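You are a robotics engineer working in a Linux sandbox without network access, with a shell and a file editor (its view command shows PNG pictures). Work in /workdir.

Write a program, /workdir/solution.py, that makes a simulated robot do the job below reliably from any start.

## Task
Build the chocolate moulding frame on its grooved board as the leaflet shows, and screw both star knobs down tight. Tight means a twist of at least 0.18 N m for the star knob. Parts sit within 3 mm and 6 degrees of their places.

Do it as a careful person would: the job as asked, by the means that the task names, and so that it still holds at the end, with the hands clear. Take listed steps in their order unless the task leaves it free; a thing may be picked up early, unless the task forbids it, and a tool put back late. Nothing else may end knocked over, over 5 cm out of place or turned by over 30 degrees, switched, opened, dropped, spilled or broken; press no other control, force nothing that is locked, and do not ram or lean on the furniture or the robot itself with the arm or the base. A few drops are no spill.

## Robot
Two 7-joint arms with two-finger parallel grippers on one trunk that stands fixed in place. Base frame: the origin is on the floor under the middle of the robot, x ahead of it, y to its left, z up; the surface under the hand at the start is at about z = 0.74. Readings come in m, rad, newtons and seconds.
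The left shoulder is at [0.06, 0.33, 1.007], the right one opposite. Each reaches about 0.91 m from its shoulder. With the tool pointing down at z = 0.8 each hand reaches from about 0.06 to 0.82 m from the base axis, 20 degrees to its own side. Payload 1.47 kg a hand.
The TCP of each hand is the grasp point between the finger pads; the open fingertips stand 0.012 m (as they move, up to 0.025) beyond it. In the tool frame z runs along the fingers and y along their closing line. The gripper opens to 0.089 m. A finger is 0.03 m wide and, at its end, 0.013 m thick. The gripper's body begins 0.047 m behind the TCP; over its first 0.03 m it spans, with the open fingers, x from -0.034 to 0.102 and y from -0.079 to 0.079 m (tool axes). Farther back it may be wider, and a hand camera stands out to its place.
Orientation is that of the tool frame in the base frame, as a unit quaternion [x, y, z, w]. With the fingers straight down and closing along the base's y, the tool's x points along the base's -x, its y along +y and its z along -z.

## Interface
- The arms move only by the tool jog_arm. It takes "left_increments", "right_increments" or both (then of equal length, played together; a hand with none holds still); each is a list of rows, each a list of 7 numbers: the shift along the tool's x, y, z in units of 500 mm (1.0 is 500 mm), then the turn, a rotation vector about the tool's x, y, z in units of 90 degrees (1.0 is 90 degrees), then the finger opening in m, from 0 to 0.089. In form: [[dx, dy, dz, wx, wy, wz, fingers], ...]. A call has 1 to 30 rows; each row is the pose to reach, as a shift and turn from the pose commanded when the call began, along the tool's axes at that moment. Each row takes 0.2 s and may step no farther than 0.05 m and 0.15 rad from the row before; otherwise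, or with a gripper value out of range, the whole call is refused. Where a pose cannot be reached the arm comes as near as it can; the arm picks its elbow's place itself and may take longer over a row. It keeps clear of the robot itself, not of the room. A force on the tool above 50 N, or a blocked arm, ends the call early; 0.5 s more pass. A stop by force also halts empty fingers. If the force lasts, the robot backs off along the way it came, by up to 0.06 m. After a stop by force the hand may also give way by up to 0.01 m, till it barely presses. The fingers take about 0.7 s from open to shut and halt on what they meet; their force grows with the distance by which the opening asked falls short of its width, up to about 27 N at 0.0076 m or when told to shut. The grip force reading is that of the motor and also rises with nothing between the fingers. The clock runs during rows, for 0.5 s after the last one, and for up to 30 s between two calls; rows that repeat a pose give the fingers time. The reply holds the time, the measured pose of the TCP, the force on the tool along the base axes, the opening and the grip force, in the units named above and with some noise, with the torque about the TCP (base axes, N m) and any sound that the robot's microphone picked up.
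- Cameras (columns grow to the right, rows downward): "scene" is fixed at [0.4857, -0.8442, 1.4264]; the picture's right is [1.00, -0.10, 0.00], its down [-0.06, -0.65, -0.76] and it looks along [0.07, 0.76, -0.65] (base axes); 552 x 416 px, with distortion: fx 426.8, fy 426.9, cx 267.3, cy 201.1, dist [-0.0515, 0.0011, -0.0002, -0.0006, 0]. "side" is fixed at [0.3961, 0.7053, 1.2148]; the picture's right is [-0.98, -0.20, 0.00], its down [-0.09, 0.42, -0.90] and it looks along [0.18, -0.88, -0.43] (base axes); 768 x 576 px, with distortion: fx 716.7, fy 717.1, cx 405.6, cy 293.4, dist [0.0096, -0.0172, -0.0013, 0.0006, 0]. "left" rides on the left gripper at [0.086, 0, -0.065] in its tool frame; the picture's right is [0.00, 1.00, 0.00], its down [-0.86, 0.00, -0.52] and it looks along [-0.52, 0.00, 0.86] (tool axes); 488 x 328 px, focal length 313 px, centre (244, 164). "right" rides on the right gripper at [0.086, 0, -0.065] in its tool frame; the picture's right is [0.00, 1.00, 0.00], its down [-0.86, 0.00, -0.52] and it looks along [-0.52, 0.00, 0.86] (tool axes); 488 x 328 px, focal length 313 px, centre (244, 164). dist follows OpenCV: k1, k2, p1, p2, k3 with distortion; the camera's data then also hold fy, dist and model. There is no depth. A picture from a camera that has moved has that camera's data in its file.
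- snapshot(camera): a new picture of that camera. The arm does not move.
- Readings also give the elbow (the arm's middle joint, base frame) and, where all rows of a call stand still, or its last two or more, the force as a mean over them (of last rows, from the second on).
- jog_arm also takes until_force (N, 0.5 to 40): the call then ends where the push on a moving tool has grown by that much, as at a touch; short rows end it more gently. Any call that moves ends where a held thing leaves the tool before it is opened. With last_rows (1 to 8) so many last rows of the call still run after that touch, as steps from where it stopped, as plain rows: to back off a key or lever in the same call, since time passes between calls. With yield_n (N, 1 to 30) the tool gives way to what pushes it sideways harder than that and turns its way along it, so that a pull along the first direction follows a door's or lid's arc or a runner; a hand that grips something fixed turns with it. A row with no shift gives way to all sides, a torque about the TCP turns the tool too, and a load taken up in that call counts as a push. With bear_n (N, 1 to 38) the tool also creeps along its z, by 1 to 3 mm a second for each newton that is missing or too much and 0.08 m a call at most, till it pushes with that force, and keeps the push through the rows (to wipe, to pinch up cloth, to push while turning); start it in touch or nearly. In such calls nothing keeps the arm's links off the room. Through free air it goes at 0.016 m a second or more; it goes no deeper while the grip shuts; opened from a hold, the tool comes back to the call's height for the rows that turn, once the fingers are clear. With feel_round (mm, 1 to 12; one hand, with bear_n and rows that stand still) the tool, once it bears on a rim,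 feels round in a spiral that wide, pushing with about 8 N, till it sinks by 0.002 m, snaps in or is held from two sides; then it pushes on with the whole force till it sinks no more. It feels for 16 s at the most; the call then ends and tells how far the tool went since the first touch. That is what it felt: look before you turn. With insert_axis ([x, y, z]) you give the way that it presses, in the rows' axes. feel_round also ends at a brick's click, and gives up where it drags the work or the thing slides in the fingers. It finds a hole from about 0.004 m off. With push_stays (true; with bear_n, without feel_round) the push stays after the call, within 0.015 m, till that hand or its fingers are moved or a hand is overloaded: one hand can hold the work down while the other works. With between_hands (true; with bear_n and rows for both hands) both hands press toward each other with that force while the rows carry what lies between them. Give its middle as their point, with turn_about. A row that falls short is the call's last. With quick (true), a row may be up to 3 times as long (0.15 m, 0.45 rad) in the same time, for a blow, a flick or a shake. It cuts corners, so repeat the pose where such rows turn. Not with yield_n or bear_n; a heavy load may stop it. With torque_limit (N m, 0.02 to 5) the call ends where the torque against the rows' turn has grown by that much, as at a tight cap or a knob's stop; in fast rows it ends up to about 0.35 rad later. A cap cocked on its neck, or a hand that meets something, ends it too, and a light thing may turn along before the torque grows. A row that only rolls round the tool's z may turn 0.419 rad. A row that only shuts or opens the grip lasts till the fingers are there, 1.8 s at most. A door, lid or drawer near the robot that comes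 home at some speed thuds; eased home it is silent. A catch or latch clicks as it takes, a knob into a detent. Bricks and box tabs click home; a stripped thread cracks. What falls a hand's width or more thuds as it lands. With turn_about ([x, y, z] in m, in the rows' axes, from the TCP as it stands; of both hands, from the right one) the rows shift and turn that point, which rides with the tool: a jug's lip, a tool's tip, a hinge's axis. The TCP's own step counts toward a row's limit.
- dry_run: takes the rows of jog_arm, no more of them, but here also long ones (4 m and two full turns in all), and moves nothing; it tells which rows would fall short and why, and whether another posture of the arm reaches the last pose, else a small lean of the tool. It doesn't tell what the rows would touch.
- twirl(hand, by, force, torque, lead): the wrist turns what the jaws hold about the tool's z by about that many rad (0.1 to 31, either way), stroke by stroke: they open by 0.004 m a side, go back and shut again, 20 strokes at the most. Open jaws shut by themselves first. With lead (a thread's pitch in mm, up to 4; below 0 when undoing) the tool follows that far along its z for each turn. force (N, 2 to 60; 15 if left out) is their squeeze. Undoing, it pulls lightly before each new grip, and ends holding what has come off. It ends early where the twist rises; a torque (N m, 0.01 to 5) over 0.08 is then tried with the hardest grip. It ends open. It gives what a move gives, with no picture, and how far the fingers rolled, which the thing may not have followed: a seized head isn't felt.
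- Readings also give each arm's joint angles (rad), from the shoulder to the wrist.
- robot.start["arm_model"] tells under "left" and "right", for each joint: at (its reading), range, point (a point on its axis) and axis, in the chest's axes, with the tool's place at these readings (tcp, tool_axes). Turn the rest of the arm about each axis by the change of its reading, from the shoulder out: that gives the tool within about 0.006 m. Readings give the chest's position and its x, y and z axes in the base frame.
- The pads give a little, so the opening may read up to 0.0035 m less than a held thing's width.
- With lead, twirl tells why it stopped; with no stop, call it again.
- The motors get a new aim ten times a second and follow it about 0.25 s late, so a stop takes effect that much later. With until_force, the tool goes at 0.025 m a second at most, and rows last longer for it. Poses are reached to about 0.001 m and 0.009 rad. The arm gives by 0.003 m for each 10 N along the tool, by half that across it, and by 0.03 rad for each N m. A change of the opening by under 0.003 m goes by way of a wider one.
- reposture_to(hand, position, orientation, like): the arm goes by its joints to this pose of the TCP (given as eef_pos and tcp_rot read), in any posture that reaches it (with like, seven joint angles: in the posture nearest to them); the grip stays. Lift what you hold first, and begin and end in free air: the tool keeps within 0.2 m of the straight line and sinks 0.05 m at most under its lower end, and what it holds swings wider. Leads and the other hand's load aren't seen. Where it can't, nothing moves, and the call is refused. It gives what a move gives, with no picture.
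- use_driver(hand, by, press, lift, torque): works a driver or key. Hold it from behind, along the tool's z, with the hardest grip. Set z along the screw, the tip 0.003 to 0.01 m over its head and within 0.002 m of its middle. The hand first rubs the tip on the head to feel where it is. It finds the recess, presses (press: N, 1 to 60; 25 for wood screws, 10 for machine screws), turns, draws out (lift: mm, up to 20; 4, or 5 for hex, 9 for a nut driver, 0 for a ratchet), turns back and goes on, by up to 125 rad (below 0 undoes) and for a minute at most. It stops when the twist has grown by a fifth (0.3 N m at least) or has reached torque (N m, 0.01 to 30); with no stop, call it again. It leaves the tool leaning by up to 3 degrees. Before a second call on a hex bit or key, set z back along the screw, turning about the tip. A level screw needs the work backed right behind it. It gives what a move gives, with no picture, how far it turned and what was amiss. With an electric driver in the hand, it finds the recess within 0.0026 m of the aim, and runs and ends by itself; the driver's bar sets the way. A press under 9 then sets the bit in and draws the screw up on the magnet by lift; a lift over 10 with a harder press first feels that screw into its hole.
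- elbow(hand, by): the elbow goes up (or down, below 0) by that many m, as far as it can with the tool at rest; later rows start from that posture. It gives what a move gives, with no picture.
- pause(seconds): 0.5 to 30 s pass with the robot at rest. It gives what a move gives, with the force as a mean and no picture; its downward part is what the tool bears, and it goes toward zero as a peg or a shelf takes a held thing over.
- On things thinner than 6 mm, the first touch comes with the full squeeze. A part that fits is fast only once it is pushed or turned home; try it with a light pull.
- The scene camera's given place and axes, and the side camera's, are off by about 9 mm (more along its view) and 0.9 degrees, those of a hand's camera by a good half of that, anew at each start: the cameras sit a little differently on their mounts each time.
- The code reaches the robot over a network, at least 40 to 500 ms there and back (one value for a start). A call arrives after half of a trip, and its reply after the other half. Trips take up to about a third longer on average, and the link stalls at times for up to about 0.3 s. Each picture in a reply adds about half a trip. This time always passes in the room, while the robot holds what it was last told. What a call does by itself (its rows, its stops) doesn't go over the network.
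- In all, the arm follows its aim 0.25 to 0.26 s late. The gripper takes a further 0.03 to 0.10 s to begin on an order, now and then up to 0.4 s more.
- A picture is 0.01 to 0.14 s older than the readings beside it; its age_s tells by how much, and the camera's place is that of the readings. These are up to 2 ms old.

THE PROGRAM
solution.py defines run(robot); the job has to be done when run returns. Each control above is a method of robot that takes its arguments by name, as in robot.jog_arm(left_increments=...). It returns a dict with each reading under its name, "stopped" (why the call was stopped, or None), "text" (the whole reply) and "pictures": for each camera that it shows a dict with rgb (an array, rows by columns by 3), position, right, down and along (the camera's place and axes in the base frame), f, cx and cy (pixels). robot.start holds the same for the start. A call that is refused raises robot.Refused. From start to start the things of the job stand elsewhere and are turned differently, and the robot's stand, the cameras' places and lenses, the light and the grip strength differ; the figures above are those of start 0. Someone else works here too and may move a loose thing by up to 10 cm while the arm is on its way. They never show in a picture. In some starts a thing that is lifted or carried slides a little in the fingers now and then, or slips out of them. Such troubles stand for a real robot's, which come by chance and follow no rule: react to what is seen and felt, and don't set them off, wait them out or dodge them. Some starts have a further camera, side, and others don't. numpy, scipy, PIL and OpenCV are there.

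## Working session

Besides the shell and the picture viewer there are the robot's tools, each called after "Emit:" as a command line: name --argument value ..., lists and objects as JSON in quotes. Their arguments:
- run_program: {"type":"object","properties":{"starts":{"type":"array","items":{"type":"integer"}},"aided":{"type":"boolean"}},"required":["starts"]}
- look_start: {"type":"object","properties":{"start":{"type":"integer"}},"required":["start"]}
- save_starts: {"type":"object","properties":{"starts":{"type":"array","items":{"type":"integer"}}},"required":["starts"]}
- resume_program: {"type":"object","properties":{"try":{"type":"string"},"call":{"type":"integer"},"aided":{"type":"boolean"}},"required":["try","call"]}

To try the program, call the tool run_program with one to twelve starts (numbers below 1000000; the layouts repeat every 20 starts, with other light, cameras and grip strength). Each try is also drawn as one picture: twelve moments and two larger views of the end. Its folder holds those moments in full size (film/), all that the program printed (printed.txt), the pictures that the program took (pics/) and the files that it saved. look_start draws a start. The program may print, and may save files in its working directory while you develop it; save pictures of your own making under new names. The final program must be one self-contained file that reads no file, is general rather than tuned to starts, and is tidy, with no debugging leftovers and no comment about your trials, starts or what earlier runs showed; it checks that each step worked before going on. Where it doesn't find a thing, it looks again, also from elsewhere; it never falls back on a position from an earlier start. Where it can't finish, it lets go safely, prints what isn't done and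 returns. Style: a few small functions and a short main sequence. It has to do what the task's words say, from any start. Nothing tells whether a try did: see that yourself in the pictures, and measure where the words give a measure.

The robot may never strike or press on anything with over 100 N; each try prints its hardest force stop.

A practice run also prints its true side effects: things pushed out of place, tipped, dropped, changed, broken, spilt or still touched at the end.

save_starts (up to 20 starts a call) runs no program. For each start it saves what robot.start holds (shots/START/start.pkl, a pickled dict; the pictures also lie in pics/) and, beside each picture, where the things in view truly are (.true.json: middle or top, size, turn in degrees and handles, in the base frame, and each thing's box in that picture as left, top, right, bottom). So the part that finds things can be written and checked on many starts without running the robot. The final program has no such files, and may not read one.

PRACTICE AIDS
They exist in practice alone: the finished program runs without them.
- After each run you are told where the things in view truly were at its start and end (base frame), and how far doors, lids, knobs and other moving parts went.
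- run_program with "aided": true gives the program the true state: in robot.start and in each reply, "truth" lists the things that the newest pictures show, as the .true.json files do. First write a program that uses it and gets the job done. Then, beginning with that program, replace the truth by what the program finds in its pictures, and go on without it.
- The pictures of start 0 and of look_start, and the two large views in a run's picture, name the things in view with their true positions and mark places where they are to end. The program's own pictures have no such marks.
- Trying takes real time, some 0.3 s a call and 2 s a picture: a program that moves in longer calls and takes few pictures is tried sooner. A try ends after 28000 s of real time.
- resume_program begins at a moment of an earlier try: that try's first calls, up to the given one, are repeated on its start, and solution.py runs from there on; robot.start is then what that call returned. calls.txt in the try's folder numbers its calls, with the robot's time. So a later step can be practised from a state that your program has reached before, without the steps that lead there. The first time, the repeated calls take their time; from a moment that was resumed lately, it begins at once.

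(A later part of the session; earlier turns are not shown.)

```bash
cd /workdir; cat src/b_shapes.py; cat src/c_vision.py
```

```text
# ---------------------------------------------------------------- shapes of the parts

BOARD_TOP = TABLE + 0.028
PITCH, RAIL_OFFSET, STUD = 0.054, 0.068, 0.1315


def span(size, middle=0.0):
    return middle - size / 2, middle + size / 2


def block(x, y, z):
    """Corners of a box from its three ranges."""
    return np.array([(a, b, c) for a in x for b in y for c in z], float)


def rectangle(x, y, z):
    return np.array([(x[0], y[0], z), (x[1], y[0], z), (x[1], y[1], z), (x[0], y[1], z)])


def ring(radius, z, count=24):
    angle = np.arange(count) * 2 * np.pi / count
    return np.c_[radius * np.cos(angle), radius * np.sin(angle), np.full(count, z)]


def line(a, b, spacing=0.003):
    """Points between two corners, each with the line's direction."""
    count = max(int(np.linalg.norm(b - a) / spacing), 1)
    return np.array([(a + (b - a) * (k + 0.5) / count, unit(b - a)) for k in range(count)])


def loop(corners, spacing=0.003):
    return np.vstack([line(a, b, spacing) for a, b in zip(corners, np.roll(corners, -1, axis=0))])


def jutting_edges(boxes, spacings):
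    """Points on the convex edges of a union of boxes, spaced by the edge's axis."""
    rows = np.vstack([line(box[i], box[i + bit], spacing) for box in boxes
                      for bit, spacing in zip((4, 2, 1), spacings) for i in range(8) if not i & bit])
    around = rows[:, :1] + 1e-4 * block((-1, 1), (-1, 1), (-1, 1))
    inside = np.any([((around > b[0]) & (around < b[7])).all(2) for b in boxes], axis=0)
    return rows[inside.sum(1) <= 2]


class Kind:
    """A sort of part: x runs along it, y across it, z points up once it is in its place.

    Convex pieces make up its body and edges may form its outline. Marks are lines on its top
    with a darker side to their left. The fingers take it depth deep, at one of the offsets from
    its middle (best first), where it is less high by its lips. Each of its turns leaves it the same.
    """

    def __init__(self, name, colour, size, pieces, edges, marks=(), depth=0.0, offsets=(0.0,), lips=0.0, turns=2):
        self.name, self.colour, self.size, self.pieces = name, colour, np.array(size), pieces
        self.edges, self.marks = edges, np.reshape(marks, (-1, 2, 3))
        self.depth, self.offsets, self.lips = depth, offsets, lips
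        self.turns = [pose(turn=UP * 2 * np.pi * k / turns) for k in range(turns)]
        self.slack = np.array([0.02, 0.02, 0.01, 0.1, 0.008 / size[0], 0.02 / size[0]])


def face_rim(x, y, z):
    """Marks round a top face, close together across the part."""
    corners = rectangle(x, y, z)[::-1]
    return np.vstack([line(corners[k], corners[k - 3], 0.001 if k % 2 else 0.004) for k in range(4)])


def notched(name, colour, size, notches, cut, **more):
    """A bar with notches (middle, width) cut into its top, or from below if cut is negative."""
    length, thickness, height = size
    stops = [-length / 2, *[x for middle, width in notches for x in span(width, middle)], length / 2]
    rim = np.sign(cut) * height / 2
    levels = sorted((-rim, rim - cut)), sorted((rim - cut, rim))
    boxes = [block(x, span(thickness), z) for k, x in enumerate(zip(stops, stops[1:]))
             for z in levels[:2 - k % 2]]
    return Kind(name, colour, size, boxes, jutting_edges(boxes, (0.004, 0.0015, 0.002)), **more)


def slat(name, colour, thickness):
    notches = [(-RAIL_OFFSET, 0.016), (0, 0.010), (RAIL_OFFSET, 0.016)]
    stops = [-0.088, *[x for middle, width in notches for x in span(width + 0.0002, middle)], 0.088]
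    marks = np.vstack([face_rim(x, span(thickness), 0.015) for x in np.reshape(stops, (-1, 2))])
    return notched(name, colour, (0.176, thickness, 0.030), notches, 0.0137, marks=marks,
                   depth=0.018, offsets=(0.03, -0.03, 0.055, -0.055))


def rail(name, colour, length, thickness):
    notches = [(k * PITCH, 0.016 if abs(k) == 2 else 0.010) for k in range(-2, 3)]
    marks = face_rim(span(length), span(thickness), 0.013)
    return notched(name, colour, (length, thickness, 0.026), notches, -0.0137, marks=marks,
                   depth=0.014, offsets=(0.08, 0.027, -0.027, -0.08))


def grooved_board():
    """The board's frame lies in its top face."""
    x, y = span(0.316), span(0.2)
    rims = [rectangle(span(0.018 if abs(k) == 2 else 0.012, k * PITCH), span(0.1796), 0)
            for k in range(-2, 3)]
    body = [block(x, y, (-0.0235, 0))]
    return Kind("board", "board", (0.316, 0.2, 0.0), body, jutting_edges(body, [0.004] * 3),
                np.vstack([loop(r, 0.006) for r in rims + [rectangle(x, y, 0)[::-1]]]))


def star_knob():
    """Two of the knob's six lobes lie on its y axis, where the fingers take it."""
    radius = 0.0162 - 0.0017 * np.cos(np.arange(48) * np.pi / 4)
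    low, high, hub = ring(radius, 0.0, 48), ring(radius, 0.011, 48), ring(0.009, -0.012)
    lobes = [np.vstack([np.roll(rim, -8 * k, axis=0)[:9] for rim in (low, high)]
                       + [[(0, 0, 0), (0, 0, 0.012)]]) for k in range(6)]
    return Kind("star knob", "black", (0.036, 0.031, 0.024), lobes + [np.vstack([hub, ring(0.009, 0)])],
                np.vstack([loop(low), loop(high), loop(hub)]), depth=0.012, turns=6)


BOARD = grooved_board()
CROSS_SLAT, END_SLAT = slat("cross slat", "pale", 0.008), slat("end slat", "dark", 0.014)
DIVIDING_RAIL = rail("dividing rail", "pale", 0.246, 0.008)
SIDE_RAIL = rail("side rail", "dark", 0.292, 0.014)
CLAMP_BAR = notched("clamp bar", "metal", (0.172, 0.024, 0.020), [(0, 0.154)], -0.008, lips=0.008,
                    marks=loop(ring(0.005, 0.010), 0.001), depth=0.010, offsets=(0.0, 0.03, -0.03, 0.055, -0.055))
KNOB = star_knob()
STUDS = [np.vstack([ring(0.004, z, 8) for z in np.arange(0, 0.05, 0.004)]) + (x, 0, 0) for x in span(2 * STUD)]

# A seat: its step in the leaflet, its x, y, z and yaw on the board, and how far its part sinks into it.
Seat = namedtuple("Seat", "step kind place drop")
SEATS = [*[Seat(2, END_SLAT if abs(k) == 2 else CROSS_SLAT, (k * PITCH, 0, 0.011, np.pi / 2), 0.004)
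           for k in range(-2, 3)],
         *[Seat(3, SIDE_RAIL if k else DIVIDING_RAIL, (0, k * RAIL_OFFSET, 0.013, 0), 0.026) for k in (1, 0, -1)],
         *[Seat(4, CLAMP_BAR, (k * STUD, 0, 0.028, np.pi / 2), 0.022) for k in (1, -1)],
         *[Seat(5, KNOB, (k * STUD, 0, 0.050, 0), 0.010) for k in (1, -1)]]


class Thing:
    def __init__(self, kind, frame):
        self.kind, self.frame, self.score = kind, frame, 0.0

    def solids(self):
        return [apply(self.frame, piece) for piece in self.kind.pieces]

    def lowest(self):
        return np.vstack(self.solids())[:, 2].min()

    def highest(self):
        return np.vstack(self.solids())[:, 2].max()

    def moved(self, frame):
        return Thing(self.kind, frame @ self.frame)

    def upright(self):
        return self.frame[2, 2] > 0.8

    def coloured(self):
        """What shows the thing's own colour: upright metal faces only mirror their surroundings."""
        if self.kind.colour != "metal":
            return self.solids()
        axis = np.argmax(abs(self.frame[2, :3]))
        heights = [piece[:, axis] * self.frame[2, axis] for piece in self.kind.pieces]
        return [solid[h > h.mean()] for solid, h in zip(self.solids(), heights)]


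def fingertip(gap):
    """How far the fingertips stand beyond the TCP."""
    return float(np.interp(gap, (0.03, 0.05, 0.07, OPEN), (0.025, 0.0232, 0.019, 0.0125)))


def fingers(gap):
    """The two fingers in the tool frame."""
    tip, inner = fingertip(gap), gap / 2
    finger = np.vstack([block(span(0.030), (inner, inner + 0.008), (tip,)),
                        block(span(0.032), (inner, inner + 0.014), (tip - 0.012,)),
                        block(span(0.034), (inner, inner + 0.028), (-0.045,))])
    return [finger, finger * (1, -1, 1)]


# ---------------------------------------------------------------- pictures

def ramp(values, zero, one):
    return np.clip((values - zero) / (one - zero), 0, 1)


def sample(image, pixels):
    pixels = np.clip(pixels, -9, 9999).astype(np.float32)
    return cv2.remap(image, pixels[..., 0], pixels[..., 1], cv2.INTER_LINEAR)


def colour_maps(rgb, arm):
    """How well each pixel fits each material; the blue table gives the white balance and the brightness."""
    logs = np.log(rgb + 2)
    ratios, light = logs[..., :2] - logs[..., 1:], rgb.mean(2)
    blue = (ratios.sum(2) < -0.3) & (light > 40)
    if blue.mean() > 0.15:
        arm.tints.append(np.median(ratios[blue], axis=0) - (-0.35, -0.23))
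    tint = np.median(arm.tints, axis=0) if arm.tints else (0, 0)
    shade = light / float(np.median(light[blue] if blue.mean() > 0.15 else light))
    unbleached = ramp(light, 255, 170)
    red, yellow = (ratios[..., k] - float(tint[k]) * unbleached for k in range(2))
    warmth, hue = red + yellow, red - 0.7 * yellow
    pale = ramp(yellow, 0.09, 0.17) * ramp(hue, -0.05, -0.09)
    return {"table": ramp(warmth, -0.3, -0.45) * ramp(light, 10, 25),
            "wood": ramp(warmth, 0.15, 0.3),
            "board": ramp(warmth, 0.35, 0.5) * ramp(hue, -0.11, -0.07) * ramp(hue, 0.14, 0.08),
            "pale": pale,
            "dark": ramp(warmth, 0.3, 0.45) * ramp(hue, 0.06, 0.12) * ramp(hue, 0.55, 0.4),
            "metal": ramp(abs(warmth + 0.06), 0.3, 0.18) * ramp(shade, 0.8, 1.1) * (1 - pale),
            "black": np.maximum(ramp(abs(warmth), 0.38, 0.25) * ramp(shade, 1.05, 0.8), ramp(shade, 0.33, 0.22))}


class View:
    """A hand camera's picture with the place that it was taken from."""

    def __init__(self, arm, picture, scale=1.0):
        self.arm, self.focal = arm, picture["f"] * scale
        self.centre = np.array([picture["cx"], picture["cy"]]) * scale - 0.5
        self.nominal = arm.tcp @ CAMERA
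        self.nominal[:3, :3] = np.transpose([picture["right"], picture["down"], picture["along"]])
        rgb = cv2.resize(picture["rgb"].astype(np.float32), None, fx=scale, fy=scale, interpolation=cv2.INTER_AREA)
        self.rgb = cv2.GaussianBlur(rgb, (0, 0), 0.7)
        self.colours = colour_maps(self.rgb, arm)
        self.sight = np.pad(np.ones(np.subtract(self.rgb.shape[:2], 6), np.float32), 3)
        self.sight = self.without([apply(arm.tcp, finger) for finger in fingers(arm.gap)]).sight

    @property
    def camera(self):
        return self.nominal @ self.arm.mount

    def project(self, points):
        camera = self.camera
        local = (points - camera[:3, 3]) @ camera[:3, :3]
        return local[..., :2] / np.maximum(local[..., 2:], 0.005) * self.focal + self.centre

    def paint(self, solids, zoom=1):
        """The mask of convex solids, zoom times as fine as the picture."""
        mask = np.zeros(np.multiply(self.sight.shape, zoom), np.uint8)
        for solid in solids:
            corners = np.floor((self.project(solid) + 0.5) * zoom).astype(np.int32)
            cv2.fillConvexPoly(mask, cv2.convexHull(corners), 1)
        return mask

    def without(self, solids):
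        """The same view, blind where these solids stand."""
        view = copy.copy(self)
        view.sight = self.sight * cv2.erode(1 - self.paint(solids), np.ones((5, 5)))
        return view


# ---------------------------------------------------------------- fitting shapes to pictures

MOUNT_SLACK = np.array([0.006, 0.006, 0.008, 0.01, 0.01, 0.01])
LEVEL = np.array([0.02, 0.02, 0.01, 0.002, 0.002, 0.5])
FLAT = np.array([0.02, 0.02, 0.002, 0.002, 0.002, 0.1])


def visible_lines(thing, view):
    """Points of the outline and marks in sight: model rows, pixels, outward normals, outline flags."""
    kind = thing.kind
    facing = (inv(thing.frame) @ view.camera)[2, 3] > kind.size[2] / 2
    rows = np.vstack([kind.edges, kind.marks]) if facing else kind.edges
    pixels = view.project(apply(thing.frame, rows[:, 0]))
    tangents = unit(view.project(apply(thing.frame, rows[:, 0] + 1e-4 * rows[:, 1])) - pixels)
    normals = tangents[:, ::-1] * (1, -1)
    across = pixels[:, None] + normals[:, None] * np.array([[-2.0], [-0.5], [0.5], [2.0]])
    inside = sample(view.paint(thing.coloured(), 4), across * 4 + 1.5)
    before, after = inside[:, :2].sum(1), inside[:, 2:].sum(1)
    outline = np.arange(len(rows)) < len(kind.edges)
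    keep = np.where(outline, (before + after == 2) & (before != after), before + after == 4)
    keep &= sample(view.sight, across).min(1) > 0.9
    normals[outline & (before < after)] *= -1
    return rows[keep], pixels[keep], normals[keep], outline[keep]


def find_edges(thing, view, reach):
    """For each model point in sight, the edge that the picture shows within reach pixels of it."""
    rows, pixels, normals, outline = visible_lines(thing, view)
    if not len(rows):
        return rows, pixels, normals, outline
    steps = np.arange(-reach - 3, reach + 2.1, 0.5)
    paths = pixels[:, None] + normals[:, None] * steps[:, None]
    rgb, own = sample(view.rgb, paths), sample(view.colours[thing.kind.colour], paths)
    drop = (rgb[:, 4:-6] - rgb[:, 8:-2]) * sample(view.sight, paths)[:, 6:-4, None]
    change = np.linalg.norm(drop, axis=2)
    stands_out = 0.7 if thing.kind.colour in ("pale", "dark") else 1
    beyond = np.where(outline[:, None], 1 - stands_out * own[:, 10:], drop.sum(2) > 0)
    peaks = (change >= cv2.dilate(change, np.ones((1, 5)))) & (change > 7)
    strength = peaks * np.maximum(own[:, :-10], own[:, 2:-8]) * beyond * np.sqrt(change / 12)
    best = np.argmax(strength * (1 - 0.4 * abs(steps[6:-4]) / reach), axis=1)
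    return rows, pixels + normals * steps[best + 6, None], normals, strength[np.arange(len(rows)), best] > 0.3


def misfit(thing, views, edges):
    return np.concatenate([((view.project(apply(thing.frame, rows[:, 0])) - pixels) * normals).sum(1)
                           for view, (rows, pixels, normals, _) in zip(views, edges)])


def confirmed(pairs, tolerance=1.6):
    """For pairs of thing and view: the share of lines, upright or level in the picture, found in their places."""
    hits, upright = [], []
    for thing, view in pairs:
        edge = find_edges(thing, view, int(tolerance) + 1)
        hits.append(edge[3] & (abs(misfit(thing, [view], [edge])) < tolerance))
        upright.append(abs(edge[2][:, 0]) > 0.7)
    hits, upright = np.concatenate(hits), np.concatenate(upright)
    return np.sqrt(np.prod([(hits[group].sum() + 1) / (group.sum() + 2) for group in (upright, ~upright)]))


def agreement(thing, views):
    """From 0 to 1: how much of the thing's outline the pictures confirm, on each of its sides."""
    edges = [find_edges(thing, view, 2) for view in views]
    rows, _, normals, found = map(np.concatenate, zip(*edges))
    hits = found & (abs(misfit(thing, views, edges)) < 2.1)
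    axes = np.vstack([np.diff(view.project(apply(thing.frame, edge[0][:, :1] + [(0, 0, 0), (1e-4, 0, 0)])), axis=1)[:, 0]
                      for view, edge in zip(views, edges)])
    left = axes[:, 0] * normals[:, 1] > axes[:, 1] * normals[:, 0]
    lengthwise, end = abs(rows[:, 1, 0]) > 0.7, thing.kind.size[0] / 2 - 0.006
    sides = (lengthwise & left, lengthwise & ~left,
             ~lengthwise & (rows[:, 0, 0] > end), ~lengthwise & (rows[:, 0, 0] < -end))
    worst = min((hits[side].sum() + 1) / (side.sum() + 2) for side in sides)
    return np.sqrt(worst * hits.sum() / (len(hits) + 5))


def align(thing, views, slack, reaches=(12, 8, 5, 3, 2), arms=()):
    """Move the thing onto its edges in the pictures, and with it the given arms' camera mounts.

    slack tells how far it may be off, along and about its own axes. Gives the agreement.
    """
    start = thing.frame
    slack = np.concatenate([slack] + [MOUNT_SLACK] * len(arms))
    values = np.concatenate([np.zeros(6)] + [np.r_[arm.mount[:3, 3], turn_of(arm.mount)] for arm in arms])

    def errors_at(values):
        thing.frame = start @ pose(values[:3], values[3:6])
        for arm, mount in zip(arms, values[6:].reshape(-1, 6)):
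            arm.mount = pose(mount[:3], mount[3:])
        return misfit(thing, views, edges)

    for reach in reaches:
        edges = [find_edges(thing, view, reach) for view in views]
        found = np.concatenate([edge[3] for edge in edges])
        errors = errors_at(values)
        slopes = np.transpose([errors_at(values + 1e-5 * nudge) - errors for nudge in np.eye(len(values))]) / 1e-5
        change = np.zeros(len(values))
        for scale in np.geomspace(reach, max(reach / 4, 1), 8):
            weighted = slopes.T * found / (2 + 2 * ((errors + slopes @ change) / scale) ** 2) ** 2
            change = -np.linalg.solve(weighted @ slopes + np.diag(slack ** -2.0),
                                      weighted @ errors + values / slack ** 2)
        values = values + change
        errors_at(values)
    thing.score = agreement(thing, views)
    return thing.score


# ---------------------------------------------------------------- finding things

CELL = 0.003
GRID = np.stack(np.meshgrid(np.arange(0.12, 1.0, CELL), np.arange(-0.8, 0.7, CELL), [0.0]), -1)[:, :, 0]


def plan_map(views, colour, height):
    """The share of the views that show a colour at each cell of a level plane; steep views count most."""
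    total, weights = 0, 1e-4
    plane = np.array([[CELL, 0, GRID[0, 0, 0]], [0, CELL, GRID[0, 0, 1]], [0, 0, height], [0, 0, 1]])
    for view in views:
        lens = np.array([[view.focal, 0, view.centre[0]], [0, view.focal, view.centre[1]], [0, 0, 1]])
        seen = cv2.warpPerspective(cv2.merge([view.colours[colour], view.sight]), lens @ inv(view.camera)[:3] @ plane,
                                   GRID.shape[1::-1], flags=cv2.WARP_INVERSE_MAP | cv2.INTER_LINEAR)
        x, y, z = view.camera[:3, 3] - UP * height
        weight = seen[..., 1] / (1 + ((GRID[:1, :, 0] - x) ** 2 + (GRID[:, :1, 1] - y) ** 2) / z ** 2) ** 3
        total, weights = total + weight * seen[..., 0], weights + weight
    return np.float32(total / weights)


def table_top(views):
    """The cells that lie on the table."""
    blue = cv2.erode(np.uint8(plan_map(views, "table", TABLE) > 0.8), np.ones((5, 5)))
    top = np.zeros_like(blue)
    if blue.any():
        cv2.fillConvexPoly(top, cv2.convexHull(cv2.findNonZero(blue)), 1)
    return cv2.dilate(top, np.ones((11, 11))) > 0


def footprint(kind):
    """Points with weights that reward a kind's colour on its top and punish the same colour round it."""
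    length, width = kind.size[0] / 2, max(kind.size[1] / 2 - 0.005, 0.001)
    along, across = np.linspace(-1, 1, 16) * (length - 0.006), np.array([-width, 0, width])
    beside = max(kind.size[1:]) / 2 + 0.016
    groups = (block(along, across, [0]), block(along, (-beside, beside), [0]),
              block(np.outer((-1, 1), length + np.array([0.008, 0.014, 0.02])).ravel(), across, [0]))
    return np.vstack(groups), np.concatenate([np.full(len(g), w / len(g)) for g, w in zip(groups, (1, -0.7, -0.7))])


def candidates(kind, colour, views, heights, region):
    """Rough poses where the pictures show a colour in the kind's shape, best first."""
    points, weights = footprint(kind)
    fits = [np.zeros((1, 5))]
    for height in heights:
        seen = plan_map(views, colour, height)
        cells = np.argwhere((cv2.dilate(seen, np.ones((3, 3))) > 0.6) & region)
        cells = cells[::len(cells) // 6000 + 1]
        for yaw in np.arange(0, np.pi, max(0.014 / kind.size[0], 0.05)) if len(cells) else ():
            offsets = apply(pose(turn=UP * yaw), points)[:, :2] / CELL
            fit = sample(seen, cells[:, None, ::-1] + offsets) @ weights
            places = GRID[tuple(cells.T)] + UP * height
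            fits.append(np.c_[fit, places, np.full(len(fit), yaw)][fit > 0.4])
    fits = np.vstack(fits)[1:]
    for _ in range(8):
        if not len(fits):
            break
        best = fits[np.argmax(fits[:, 0])]
        frame = pose(best[1:4], UP * best[4])
        offset = abs(apply(inv(frame), fits[:, 1:4]))
        fits = fits[(offset[:, 0] > kind.size[0] / 2 + 0.01) | (offset[:, 1] > kind.size[1] / 2 + 0.014)]
        yield frame


def postures(kind, frame):
    """The ways in which a kind can lie near a rough pose, each with how far it may be off."""
    if kind is not KNOB:
        return [(frame @ turn, kind.slack) for turn in QUARTERS]
    flat = [(yaw, roll, LEVEL) for yaw in np.arange(3) * np.pi / 9 for roll in (0, np.pi)]
    toppled = [(yaw, 1.15, kind.slack) for yaw in np.arange(8) * np.pi / 4]
    return [(pose(frame[:3, 3], UP * yaw) @ pose(turn=(roll, 0, 0)), slack) for yaw, roll, slack in flat + toppled]


def clearance(thing, board):
    """How far a thing hovers above the table or the board."""
    points = apply(thing.frame, thing.kind.edges[:, 0])
    over = (abs(apply(inv(board.frame), points)[:, :2]) < BOARD.size[:2] / 2 - 0.004).all(1)
    return (points[:, 2] - np.where(over, BOARD_TOP - 0.002, TABLE)).min()


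def plausibility(thing, board):
    """Things don't sink into what bears them, mostly rest on it and mostly stand upright."""
    resting = np.interp(clearance(thing, board), (-0.012, -0.004, 0.004, 0.008), (0, 1, 1, 0.92))
    return resting * (1 if thing.upright() else 0.92)


def identify(kind, frame, views, board):
    """The best fit of a kind near a rough pose, whichever way up it lies."""
    def worth(view):
        offset = view.camera[:3, 3] - frame[:3, 3]
        seen = sample(view.sight, view.project(apply(frame, kind.edges[None, ::5, 0]))).mean()
        return seen * unit(offset)[2] ** 2 / np.linalg.norm(offset)

    views, things = sorted(views, key=worth)[-3:], []
    for start, slack in postures(kind, frame):
        thing = Thing(kind, raised(start, max(-clearance(Thing(kind, start), board), 0)))
        thing.score = align(thing, views, slack) * plausibility(thing, board)
        things.append(thing)
    return max(things, key=lambda thing: thing.score)


def same_place(a, b):
    offset = abs(apply(inv(a.frame), b.frame[:3, 3]))
    parallel = abs(a.frame[:3, 0] @ b.frame[:3, 0]) > 0.95 or a.kind is KNOB
    return (a.kind.colour == b.kind.colour and parallel
            and offset[0] < a.kind.size[0] / 2 and np.hypot(*offset[1:]) < max(a.kind.size[1], 0.011))


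def detect(kinds, views, board):
    """All things of these kinds that the pictures show, best fit first; a short kind also fits part of a long one."""
    heights, region = TABLE + np.array([0.012, 0.026, 0.045, 0.065]), table_top(views)
    fits = [identify(kind, frame, views, board) for kind in kinds
            for frame in candidates(kind, kind.colour, views, heights, region)]
    things = []
    for thing in sorted(fits, key=lambda thing: -thing.score - 2 * thing.kind.size[0]):
        if thing.score > 0.3 and not any(same_place(other, thing) or same_place(thing, other) for other in things):
            things.append(thing)
    return things
```

```bash
cd /workdir; cat src/d_bench.py; cat src/e_grips.py
```

```text
# ---------------------------------------------------------------- keeping track of the table

NEAR = np.array([0.002, 0.002, 0.001, 0.005, 0.005, 0.015])


def photo(arm, scale=1.0):
    return View(arm, arm.robot.snapshot(camera=arm.side)["pictures"][arm.side], scale)


def yaw_of(frame):
    return np.arctan2(frame[1, 0], frame[0, 0])


def convincing(fit):
    """A knob has to fit more closely than the long parts, since many dark things resemble it."""
    return fit.score > (0.65 if fit.kind is KNOB else 0.5)


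def clutter_near(thing, views):
    """Points at a holder's height wherever the table isn't bare close to a thing."""
    bare = np.max([plan_map([view], "table", TABLE) for view in views], axis=0)
    points = GRID[cv2.dilate(bare, np.ones((3, 3))) < 0.3] + UP * (TABLE + 0.016)
    outside = (abs(apply(inv(thing.frame), points)) - thing.kind.size / 2).max(1)
    return points[(outside > 0.005) & (outside < 0.045)]


class Bench:
    """The arms and what they have seen: the board, its filled seats and the loose parts."""

    def __init__(self, robot):
        self.arms = [Arm(robot, side) for side in ("left", "right")]
        self.board, self.filled, self.loose = None, [], []
        self.overview, self.surveys, self.clutter = [], 0, np.zeros((0, 3))

    def seated(self, seat):
        return Thing(seat.kind, self.board.frame @ pose(seat.place[:3], UP * seat.place[3]))

    def empty(self):
        return [seat for seat in SEATS if seat not in self.filled]

    def things(self):
        return [self.seated(seat) for seat in self.filled] + self.loose

    def others(self, thing):
        return [other for other in self.things() if not same_place(thing, other)]

    def on_board(self, thing):
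        points = apply(inv(self.board.frame) @ thing.frame, thing.kind.edges[:, 0])
        return ((abs(points[:, :2]) < BOARD.size[:2] / 2).all(1) & (points[:, 2] > 0)).any()

    def obstacles(self, thing):
        """Points on all that a hand at this thing could meet."""
        top = block(np.linspace(*span(0.316), 40), np.linspace(*span(0.2), 26), [0])
        return np.vstack([apply(self.board.frame, np.vstack([top, *STUDS])), self.clutter]
                         + [apply(other.frame, other.kind.edges[:, 0]) for other in self.others(thing)])

    def unhidden(self, thing, views):
        """The views, blind wherever something else may hide the thing."""
        solids = [solid for other in self.others(thing) if other.highest() > thing.highest() - 0.004
                  for solid in other.solids()]
        return [view.without(solids) for view in views]

    def use(self, arm):
        """Send the other arm out of this one's way."""
        for other in self.arms:
            if other is not arm:
                other.travel(other.home)
        return arm

    def look(self, arm, tcp):
        self.use(arm).opening = OPEN
        arm.travel(tcp)
        return photo(arm)

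    def around(self, thing):
        """Two close views of a thing, from both its sides as far as an arm gets there."""
        middle, away = thing.frame[:3, 3], 0.19 + 0.25 * thing.kind.size[0]
        arms = sorted(self.arms, key=lambda arm: np.linalg.norm(arm.shoulder - middle))
        for pitch, arm, side in product((0.4, 0.25, 0.55, 0.1, 0.7, -0.05, 0.85, -0.2), arms, (0, 1, 0.5, 1.5)):
            poses = [viewpoint(middle, away, yaw_of(thing.frame) + (side + 0.5) * np.pi, p) for p in (pitch - 0.7, pitch)]
            if all(map(arm.reaches, poses)) and (side % 1 == 0 or thing.kind is KNOB or pitch < 0):
                return [self.look(arm, tcp) for tcp in poses]
        raise Mishap(f"no camera gets near the {thing.kind.name}")

    def sweep(self):
        """Pictures of the whole table from above, from other places each time."""
        shift = 0.03 * np.sin(2.0 * self.surveys)
        self.surveys += 1
        stops = ((0.42, 0.38), (0.58, 0.38), (0.74, 0.38), (0.74, 0.1), (0.58, 0.1), (0.42, 0.1))
        self.overview = [self.look(arm, viewpoint((x + shift, y * arm.sign + shift, TABLE), 0.42, np.pi, 0))
                         for arm in self.arms for x, y in stops]

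    def calibrate(self, board):
        """Fit the board and the mounts of both cameras to views from all round it."""
        views = []
        for arm in self.arms[::-1]:
            for away, yaw, pitch in ((0.25, 4.0, 0.75), (0.27, 2.9, 0.45), (0.3, 1.57, 0.1), (0.26, 0.2, 0.7)):
                poses = [viewpoint(board.frame[:3, 3] + (0, arm.sign * shift, 0), away, yaw * arm.sign, pitch)
                         for shift in np.arange(0, 0.2, 0.02)]
                views += [self.look(arm, tcp) for tcp in list(filter(arm.reaches, poses))[:1]]
        for arm in self.arms:
            arm.mount = np.eye(4)
        align(board, views, FLAT, (24, 16, 10, 6, 4, 3, 2, 2), self.arms)

    def find_board(self):
        known = [self.board.frame] if self.board else []
        rough = list(candidates(BOARD, "wood", self.overview, [BOARD_TOP], table_top(self.overview)))
        boards = [Thing(BOARD, frame) for frame in known + rough[:3]]
        if not boards:
            raise Mishap("the board is not in sight")
        board = max(boards, key=lambda board: align(board, self.overview, FLAT, (16, 10, 6, 4, 2)))
        ahead = self.board.frame[:3, 0] if self.board else (0, 1, 0)
        board.frame = max((board.frame @ turn for turn in BOARD.turns), key=lambda frame: frame[:3, 0] @ ahead)
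        if not self.board:
            self.calibrate(board)
            if board.score < 0.7:
                raise Mishap("the board doesn't fit its pictures")
        self.board = board

    def survey(self):
        """Find everything anew, and make sure that the uppermost seated parts are still in place."""
        self.sweep()
        self.find_board()
        self.loose = []
        for seat in [seat for seat in self.filled if seat.step == self.filled[-1].step]:
            if not self.holds(seat):
                self.filled.remove(seat)
        seated = [solid for seat in self.filled for solid in self.seated(seat).solids()]
        wanted = [seat.kind for seat in self.empty()]
        found = detect(dict.fromkeys(wanted), [view.without(seated) for view in self.overview], self.board)
        if wanted[0] is KNOB:
            found[:0] = filter(convincing, [self.occupant(self.empty()[0])])
        self.loose = [thing for k, thing in enumerate(found)
                      if sum(better.kind is thing.kind for better in found[:k]) < wanted.count(thing.kind)]

    def refit_board(self, views):
        board = Thing(BOARD, self.board.frame)
        if align(board, self.unhidden(board, views), NEAR, (6, 4, 2, 2)) > 0.4:
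            self.board = board

    def on_stud(self, thing, seat):
        offset = inv(self.seated(seat).frame) @ thing.frame
        return thing.kind is seat.kind is KNOB and offset[2, 2] > 0.98 and np.linalg.norm(offset[:2, 3]) < 0.003

    def sits(self, thing, seat):
        """Whether a fitted thing lies in a seat, well within what the job allows."""
        offset = inv(self.seated(seat).frame) @ thing.frame
        rise = offset[2, 3] + abs(offset[2, 0]) * thing.kind.size[0] / 2
        return (thing.kind is seat.kind and thing.score > 0.45 and offset[2, 2] > 0.995 and -0.004 < rise < 0.0028
                and np.linalg.norm(offset[:2, 3]) < 0.0028 and (seat.kind is KNOB or abs(offset[1, 0]) < 0.07))

    def unmoved(self, view):
        """Whether a picture shows the board and its parts where they were."""
        things = [self.board] + [self.seated(seat) for seat in self.filled]
        return confirmed([(thing, *self.unhidden(thing, [view])) for thing in things], 3) > 0.55

    def occupant(self, seat):
        """The best fit of a seat's part to new pictures of that seat."""
        expected = self.seated(seat)
        views = self.around(expected)
        self.refit_board([view.without(expected.solids()) for view in views])
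        return identify(seat.kind, self.seated(seat).frame, self.unhidden(expected, views), self.board)

    def holds(self, seat):
        return self.sits(self.occupant(seat), seat)

    def inspect(self, part):
        """A close fit of a loose part, which takes its place in the list."""
        views = self.around(part)
        fit = identify(part.kind, part.frame, self.unhidden(part, views), self.board)
        if not convincing(fit):
            raise Mishap(f"the {part.kind.name} is not where it was seen")
        self.loose[self.loose.index(part)], self.clutter = fit, clutter_near(fit, views)
        return fit

    def next_part(self, seat):
        """What lies astray on the board comes first, else the part nearest to the seat."""
        strays = [thing for thing in self.loose if self.on_board(thing)]
        if strays:
            return self.inspect(max(strays, key=Thing.highest))
        parts = [thing for thing in self.loose if thing.kind is seat.kind]
        if not parts:
            raise Mishap(f"no {seat.kind.name} is in sight")
        return self.inspect(min(parts, key=lambda thing: distance(thing.frame, self.seated(seat).frame)))


# ---------------------------------------------------------------- choosing grips

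# hold is the tool's pose in the part's frame. The fingers may come at it leant, and right it as they shut.
Grip = namedtuple("Grip", "arm hold leant width opening")
LEANS = sorted(np.arange(-7, 8) * 0.06, key=abs)
PITCHES = (0, 0.15, -0.15, 0.3, -0.3, 0.45, 0.6)


def upper_side(frame):
    """The quarter turn about its length that points a part's frame most nearly up."""
    return max(QUARTERS, key=lambda turn: (frame @ turn)[2, 2])


def section(kind, side):
    """Width and height where the fingers take a part from this side."""
    return abs(side[:3, :3].T @ (kind.size - UP * kind.lips))[1:]


def finger_depth(kind, side, lean):
    """How deep the fingers take a part; leant, the lower one may reach down to the table."""
    width, height = section(kind, side)
    return min(kind.depth, height - 0.002, abs(side[:3, 2] @ kind.size) - (width / 2 + 0.011) * abs(lean))


def hold_on(kind, side, offset, pitch=0.0, lean=0.0):
    """The tool in a part's frame, upright and leant: offset toward the camera's side, pitch raises that side."""
    height, depth = section(kind, side)[1], finger_depth(kind, side, lean)
    pads = pose(UP * kind.lips / 2) @ side @ pose((-offset, 0, (height - depth) / 2))
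    tool = pose(UP * (0.015 * abs(np.sin(pitch)) - depth / 2), (0, pitch, 0)) @ FINGERS_DOWN @ pose(-UP * fingertip(0))
    return pads @ tool, pads @ pose(turn=(lean, 0, 0)) @ tool


def crowding(tcp, opening, points):
    """A cost that grows as the hand comes within 3 mm of the points."""
    x, y, z = apply(inv(tcp), points).T
    tip, inner = fingertip(opening), opening / 2
    hand = ((span(0.030), (inner, inner + 0.011), tip), (span(0.032), (inner, inner + 0.015), tip - 0.012),
            (span(0.036), (inner, inner + 0.028), -0.012), ((-0.034, 0.11), (-1, 0.079), -0.047))
    room = min(np.max([back - x, x - front, near - abs(y), abs(y) - far, z - end], axis=0).min()
               for (back, front), (near, far), end in hand)
    return 1e5 * max(0.003 - room, 0) ** 2


def seat_pose(arm, hold, target, start):
    """The tool pose, if any, that brings a held part to its target: with the least turn from start,
    or for a knob with the most room to turn it clockwise."""
    liked = 3 * np.pi if target.kind is KNOB else arm.angles(start)[0]
    poses = filter(arm.reaches, (target.frame @ turn @ hold for turn in target.kind.turns))
    return min(poses, key=lambda tcp: abs(arm.angles(tcp)[0] - liked), default=None)


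def choose_grip(bench, part, seat, chance):
    """The easiest grip that lifts the part and, where that can be, also serves to seat it."""
    kind, side, target = part.kind, upper_side(part.frame), bench.seated(seat)
    here, there, width = bench.obstacles(part), bench.obstacles(target), section(kind, side)[0]
    leans = [lean for lean in LEANS if finger_depth(kind, side, lean) - width / 2 * abs(lean) > 0.002]
    best = np.inf, None
    for lean, pitch, (rank, offset), turn, arm in product(
            leans, PITCHES, enumerate(kind.offsets), kind.turns, bench.arms):
        cost = 0.15 * rank + abs(pitch) + abs(lean) * (3 + 30 * abs(offset)) + chance()
        if cost > best[0]:
            continue
        hold, leant = hold_on(kind, side @ turn, offset, pitch, lean)
        tcp = part.frame @ leant
        if not arm.reaches(tcp):
            continue
        cost += arm.stretch(tcp) + 3 * max((tcp @ CAMERA)[0, 3] - bench.board.frame[0, 3] - 0.22, 0)
        if not part.upright():
            cost += 9 * (offset < 0.02)
        elif kind is seat.kind:
            end = None if kind is KNOB and pitch else seat_pose(arm, hold, target, tcp)
            cost += 4 if end is None else min(0.2 * abs(arm.angles(end)[0] - arm.angles(tcp)[0])
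                                              + crowding(end, width + 0.006, there), 4)
        for play in (0.013, 0.007):
            opening = width + play + kind.depth * abs(lean)
            total = cost - 30 * play + 0.4 + crowding(tcp, opening, here)
            if total < best[0]:
                best = total, Grip(arm, hold, leant, width, opening)
    if not best[1]:
        raise Stuck(f"the {kind.name} is out of reach")
    return best[1]


def righting_grip(bench, knob, chance):
    """A grip on a fallen knob, by its hub or its rim, from which the hand can tip it far toward upright."""
    axis, points, grips = knob.frame[:3, 2], bench.obstacles(knob), []
    flat = axis[2] < -0.8
    width, level = (0.018, -0.007) if flat else (0.034, 0.005)
    yaws = yaw_of(bench.board.frame) + np.arange(16) * np.pi / 8 if flat else [np.arctan2(-axis[1], -axis[0])]
    for arm, yaw, pitch, play in product(bench.arms, yaws, (-0.42, -0.25, 0, 0.25, 0.5), (0.016, 0.008)):
        pads = pose(apply(knob.frame, UP * level), UP * yaw) @ pose(turn=(0, pitch, 0))
        tcp = pads @ FINGERS_DOWN @ pose(-UP * 0.021)
        if arm.reaches(tcp):
            hold = inv(knob.frame) @ tcp
            cost = pitch - 30 * play + arm.stretch(tcp) + crowding(tcp, width + play, points) + chance()
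            grips.append((cost, Grip(arm, hold, hold, width, width + play)))
    if not grips:
        raise Stuck("the star knob is out of reach")
    return min(grips, key=lambda option: option[0])[1]


def resting(arm):
    """The tool pose, but for its place, in which the held part lies level; a knob is tipped toward upright."""
    part = arm.held.moved(arm.tcp)
    if part.kind is not KNOB:
        return pose(turn=UP * yaw_of(part.frame)) @ inv(upper_side(part.frame)) @ inv(arm.held.frame)
    axis = arm.held.frame[:3, 2]
    pitch = (np.arctan2(axis[0], -axis[2]) + 1) % (2 * np.pi) - 1
    return tool_pose((0, 0, 0), arm.angles(arm.tcp)[0]) @ pose(turn=(0, min(pitch, 0.98), 0))


def free_spot(bench, arm):
    """A tool pose that sets the held part down on bare table, near the board."""
    bare = np.uint8(plan_map(bench.overview, "table", TABLE) > 0.7)
    for thing in [bench.board] + bench.things():
        outline = (np.vstack(thing.solids()) - GRID[0, 0])[:, :2] / CELL
        cv2.fillConvexPoly(bare, cv2.convexHull(np.int32(outline)), 0)
    room = cv2.distanceTransform(bare, cv2.DIST_L2, 3) * CELL
    level = resting(arm)
    part = arm.held.moved(level)
    level = pose(-part.frame[:3, 3] * (1, 1, 0) + UP * (TABLE - part.lowest())) @ level
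    spine = np.vstack([apply(arm.held.frame, block(np.linspace(*span(part.kind.size[0]), 12), [0], [0])),
                       block([0], [0], (0, -0.04, -0.08))])
    for margin in (0.045, 0.03, 0.018):
        places = GRID[::3, ::3][room[::3, ::3] > margin]
        for place, turn in product(places[np.argsort(np.linalg.norm(places - bench.board.frame[:3, 3], axis=1))],
                                   (0, 0.4, -0.4, 0.8, -0.8, 1.2, -1.2, 1.57, -1.57)):
            tcp = pose(place, UP * turn) @ level
            if sample(room, (apply(tcp, spine) - GRID[0, 0])[None, :, :2] / CELL).min() > margin and arm.reaches(tcp):
                return tcp
    raise Stuck(f"there is no room to put the {part.kind.name} down")
```

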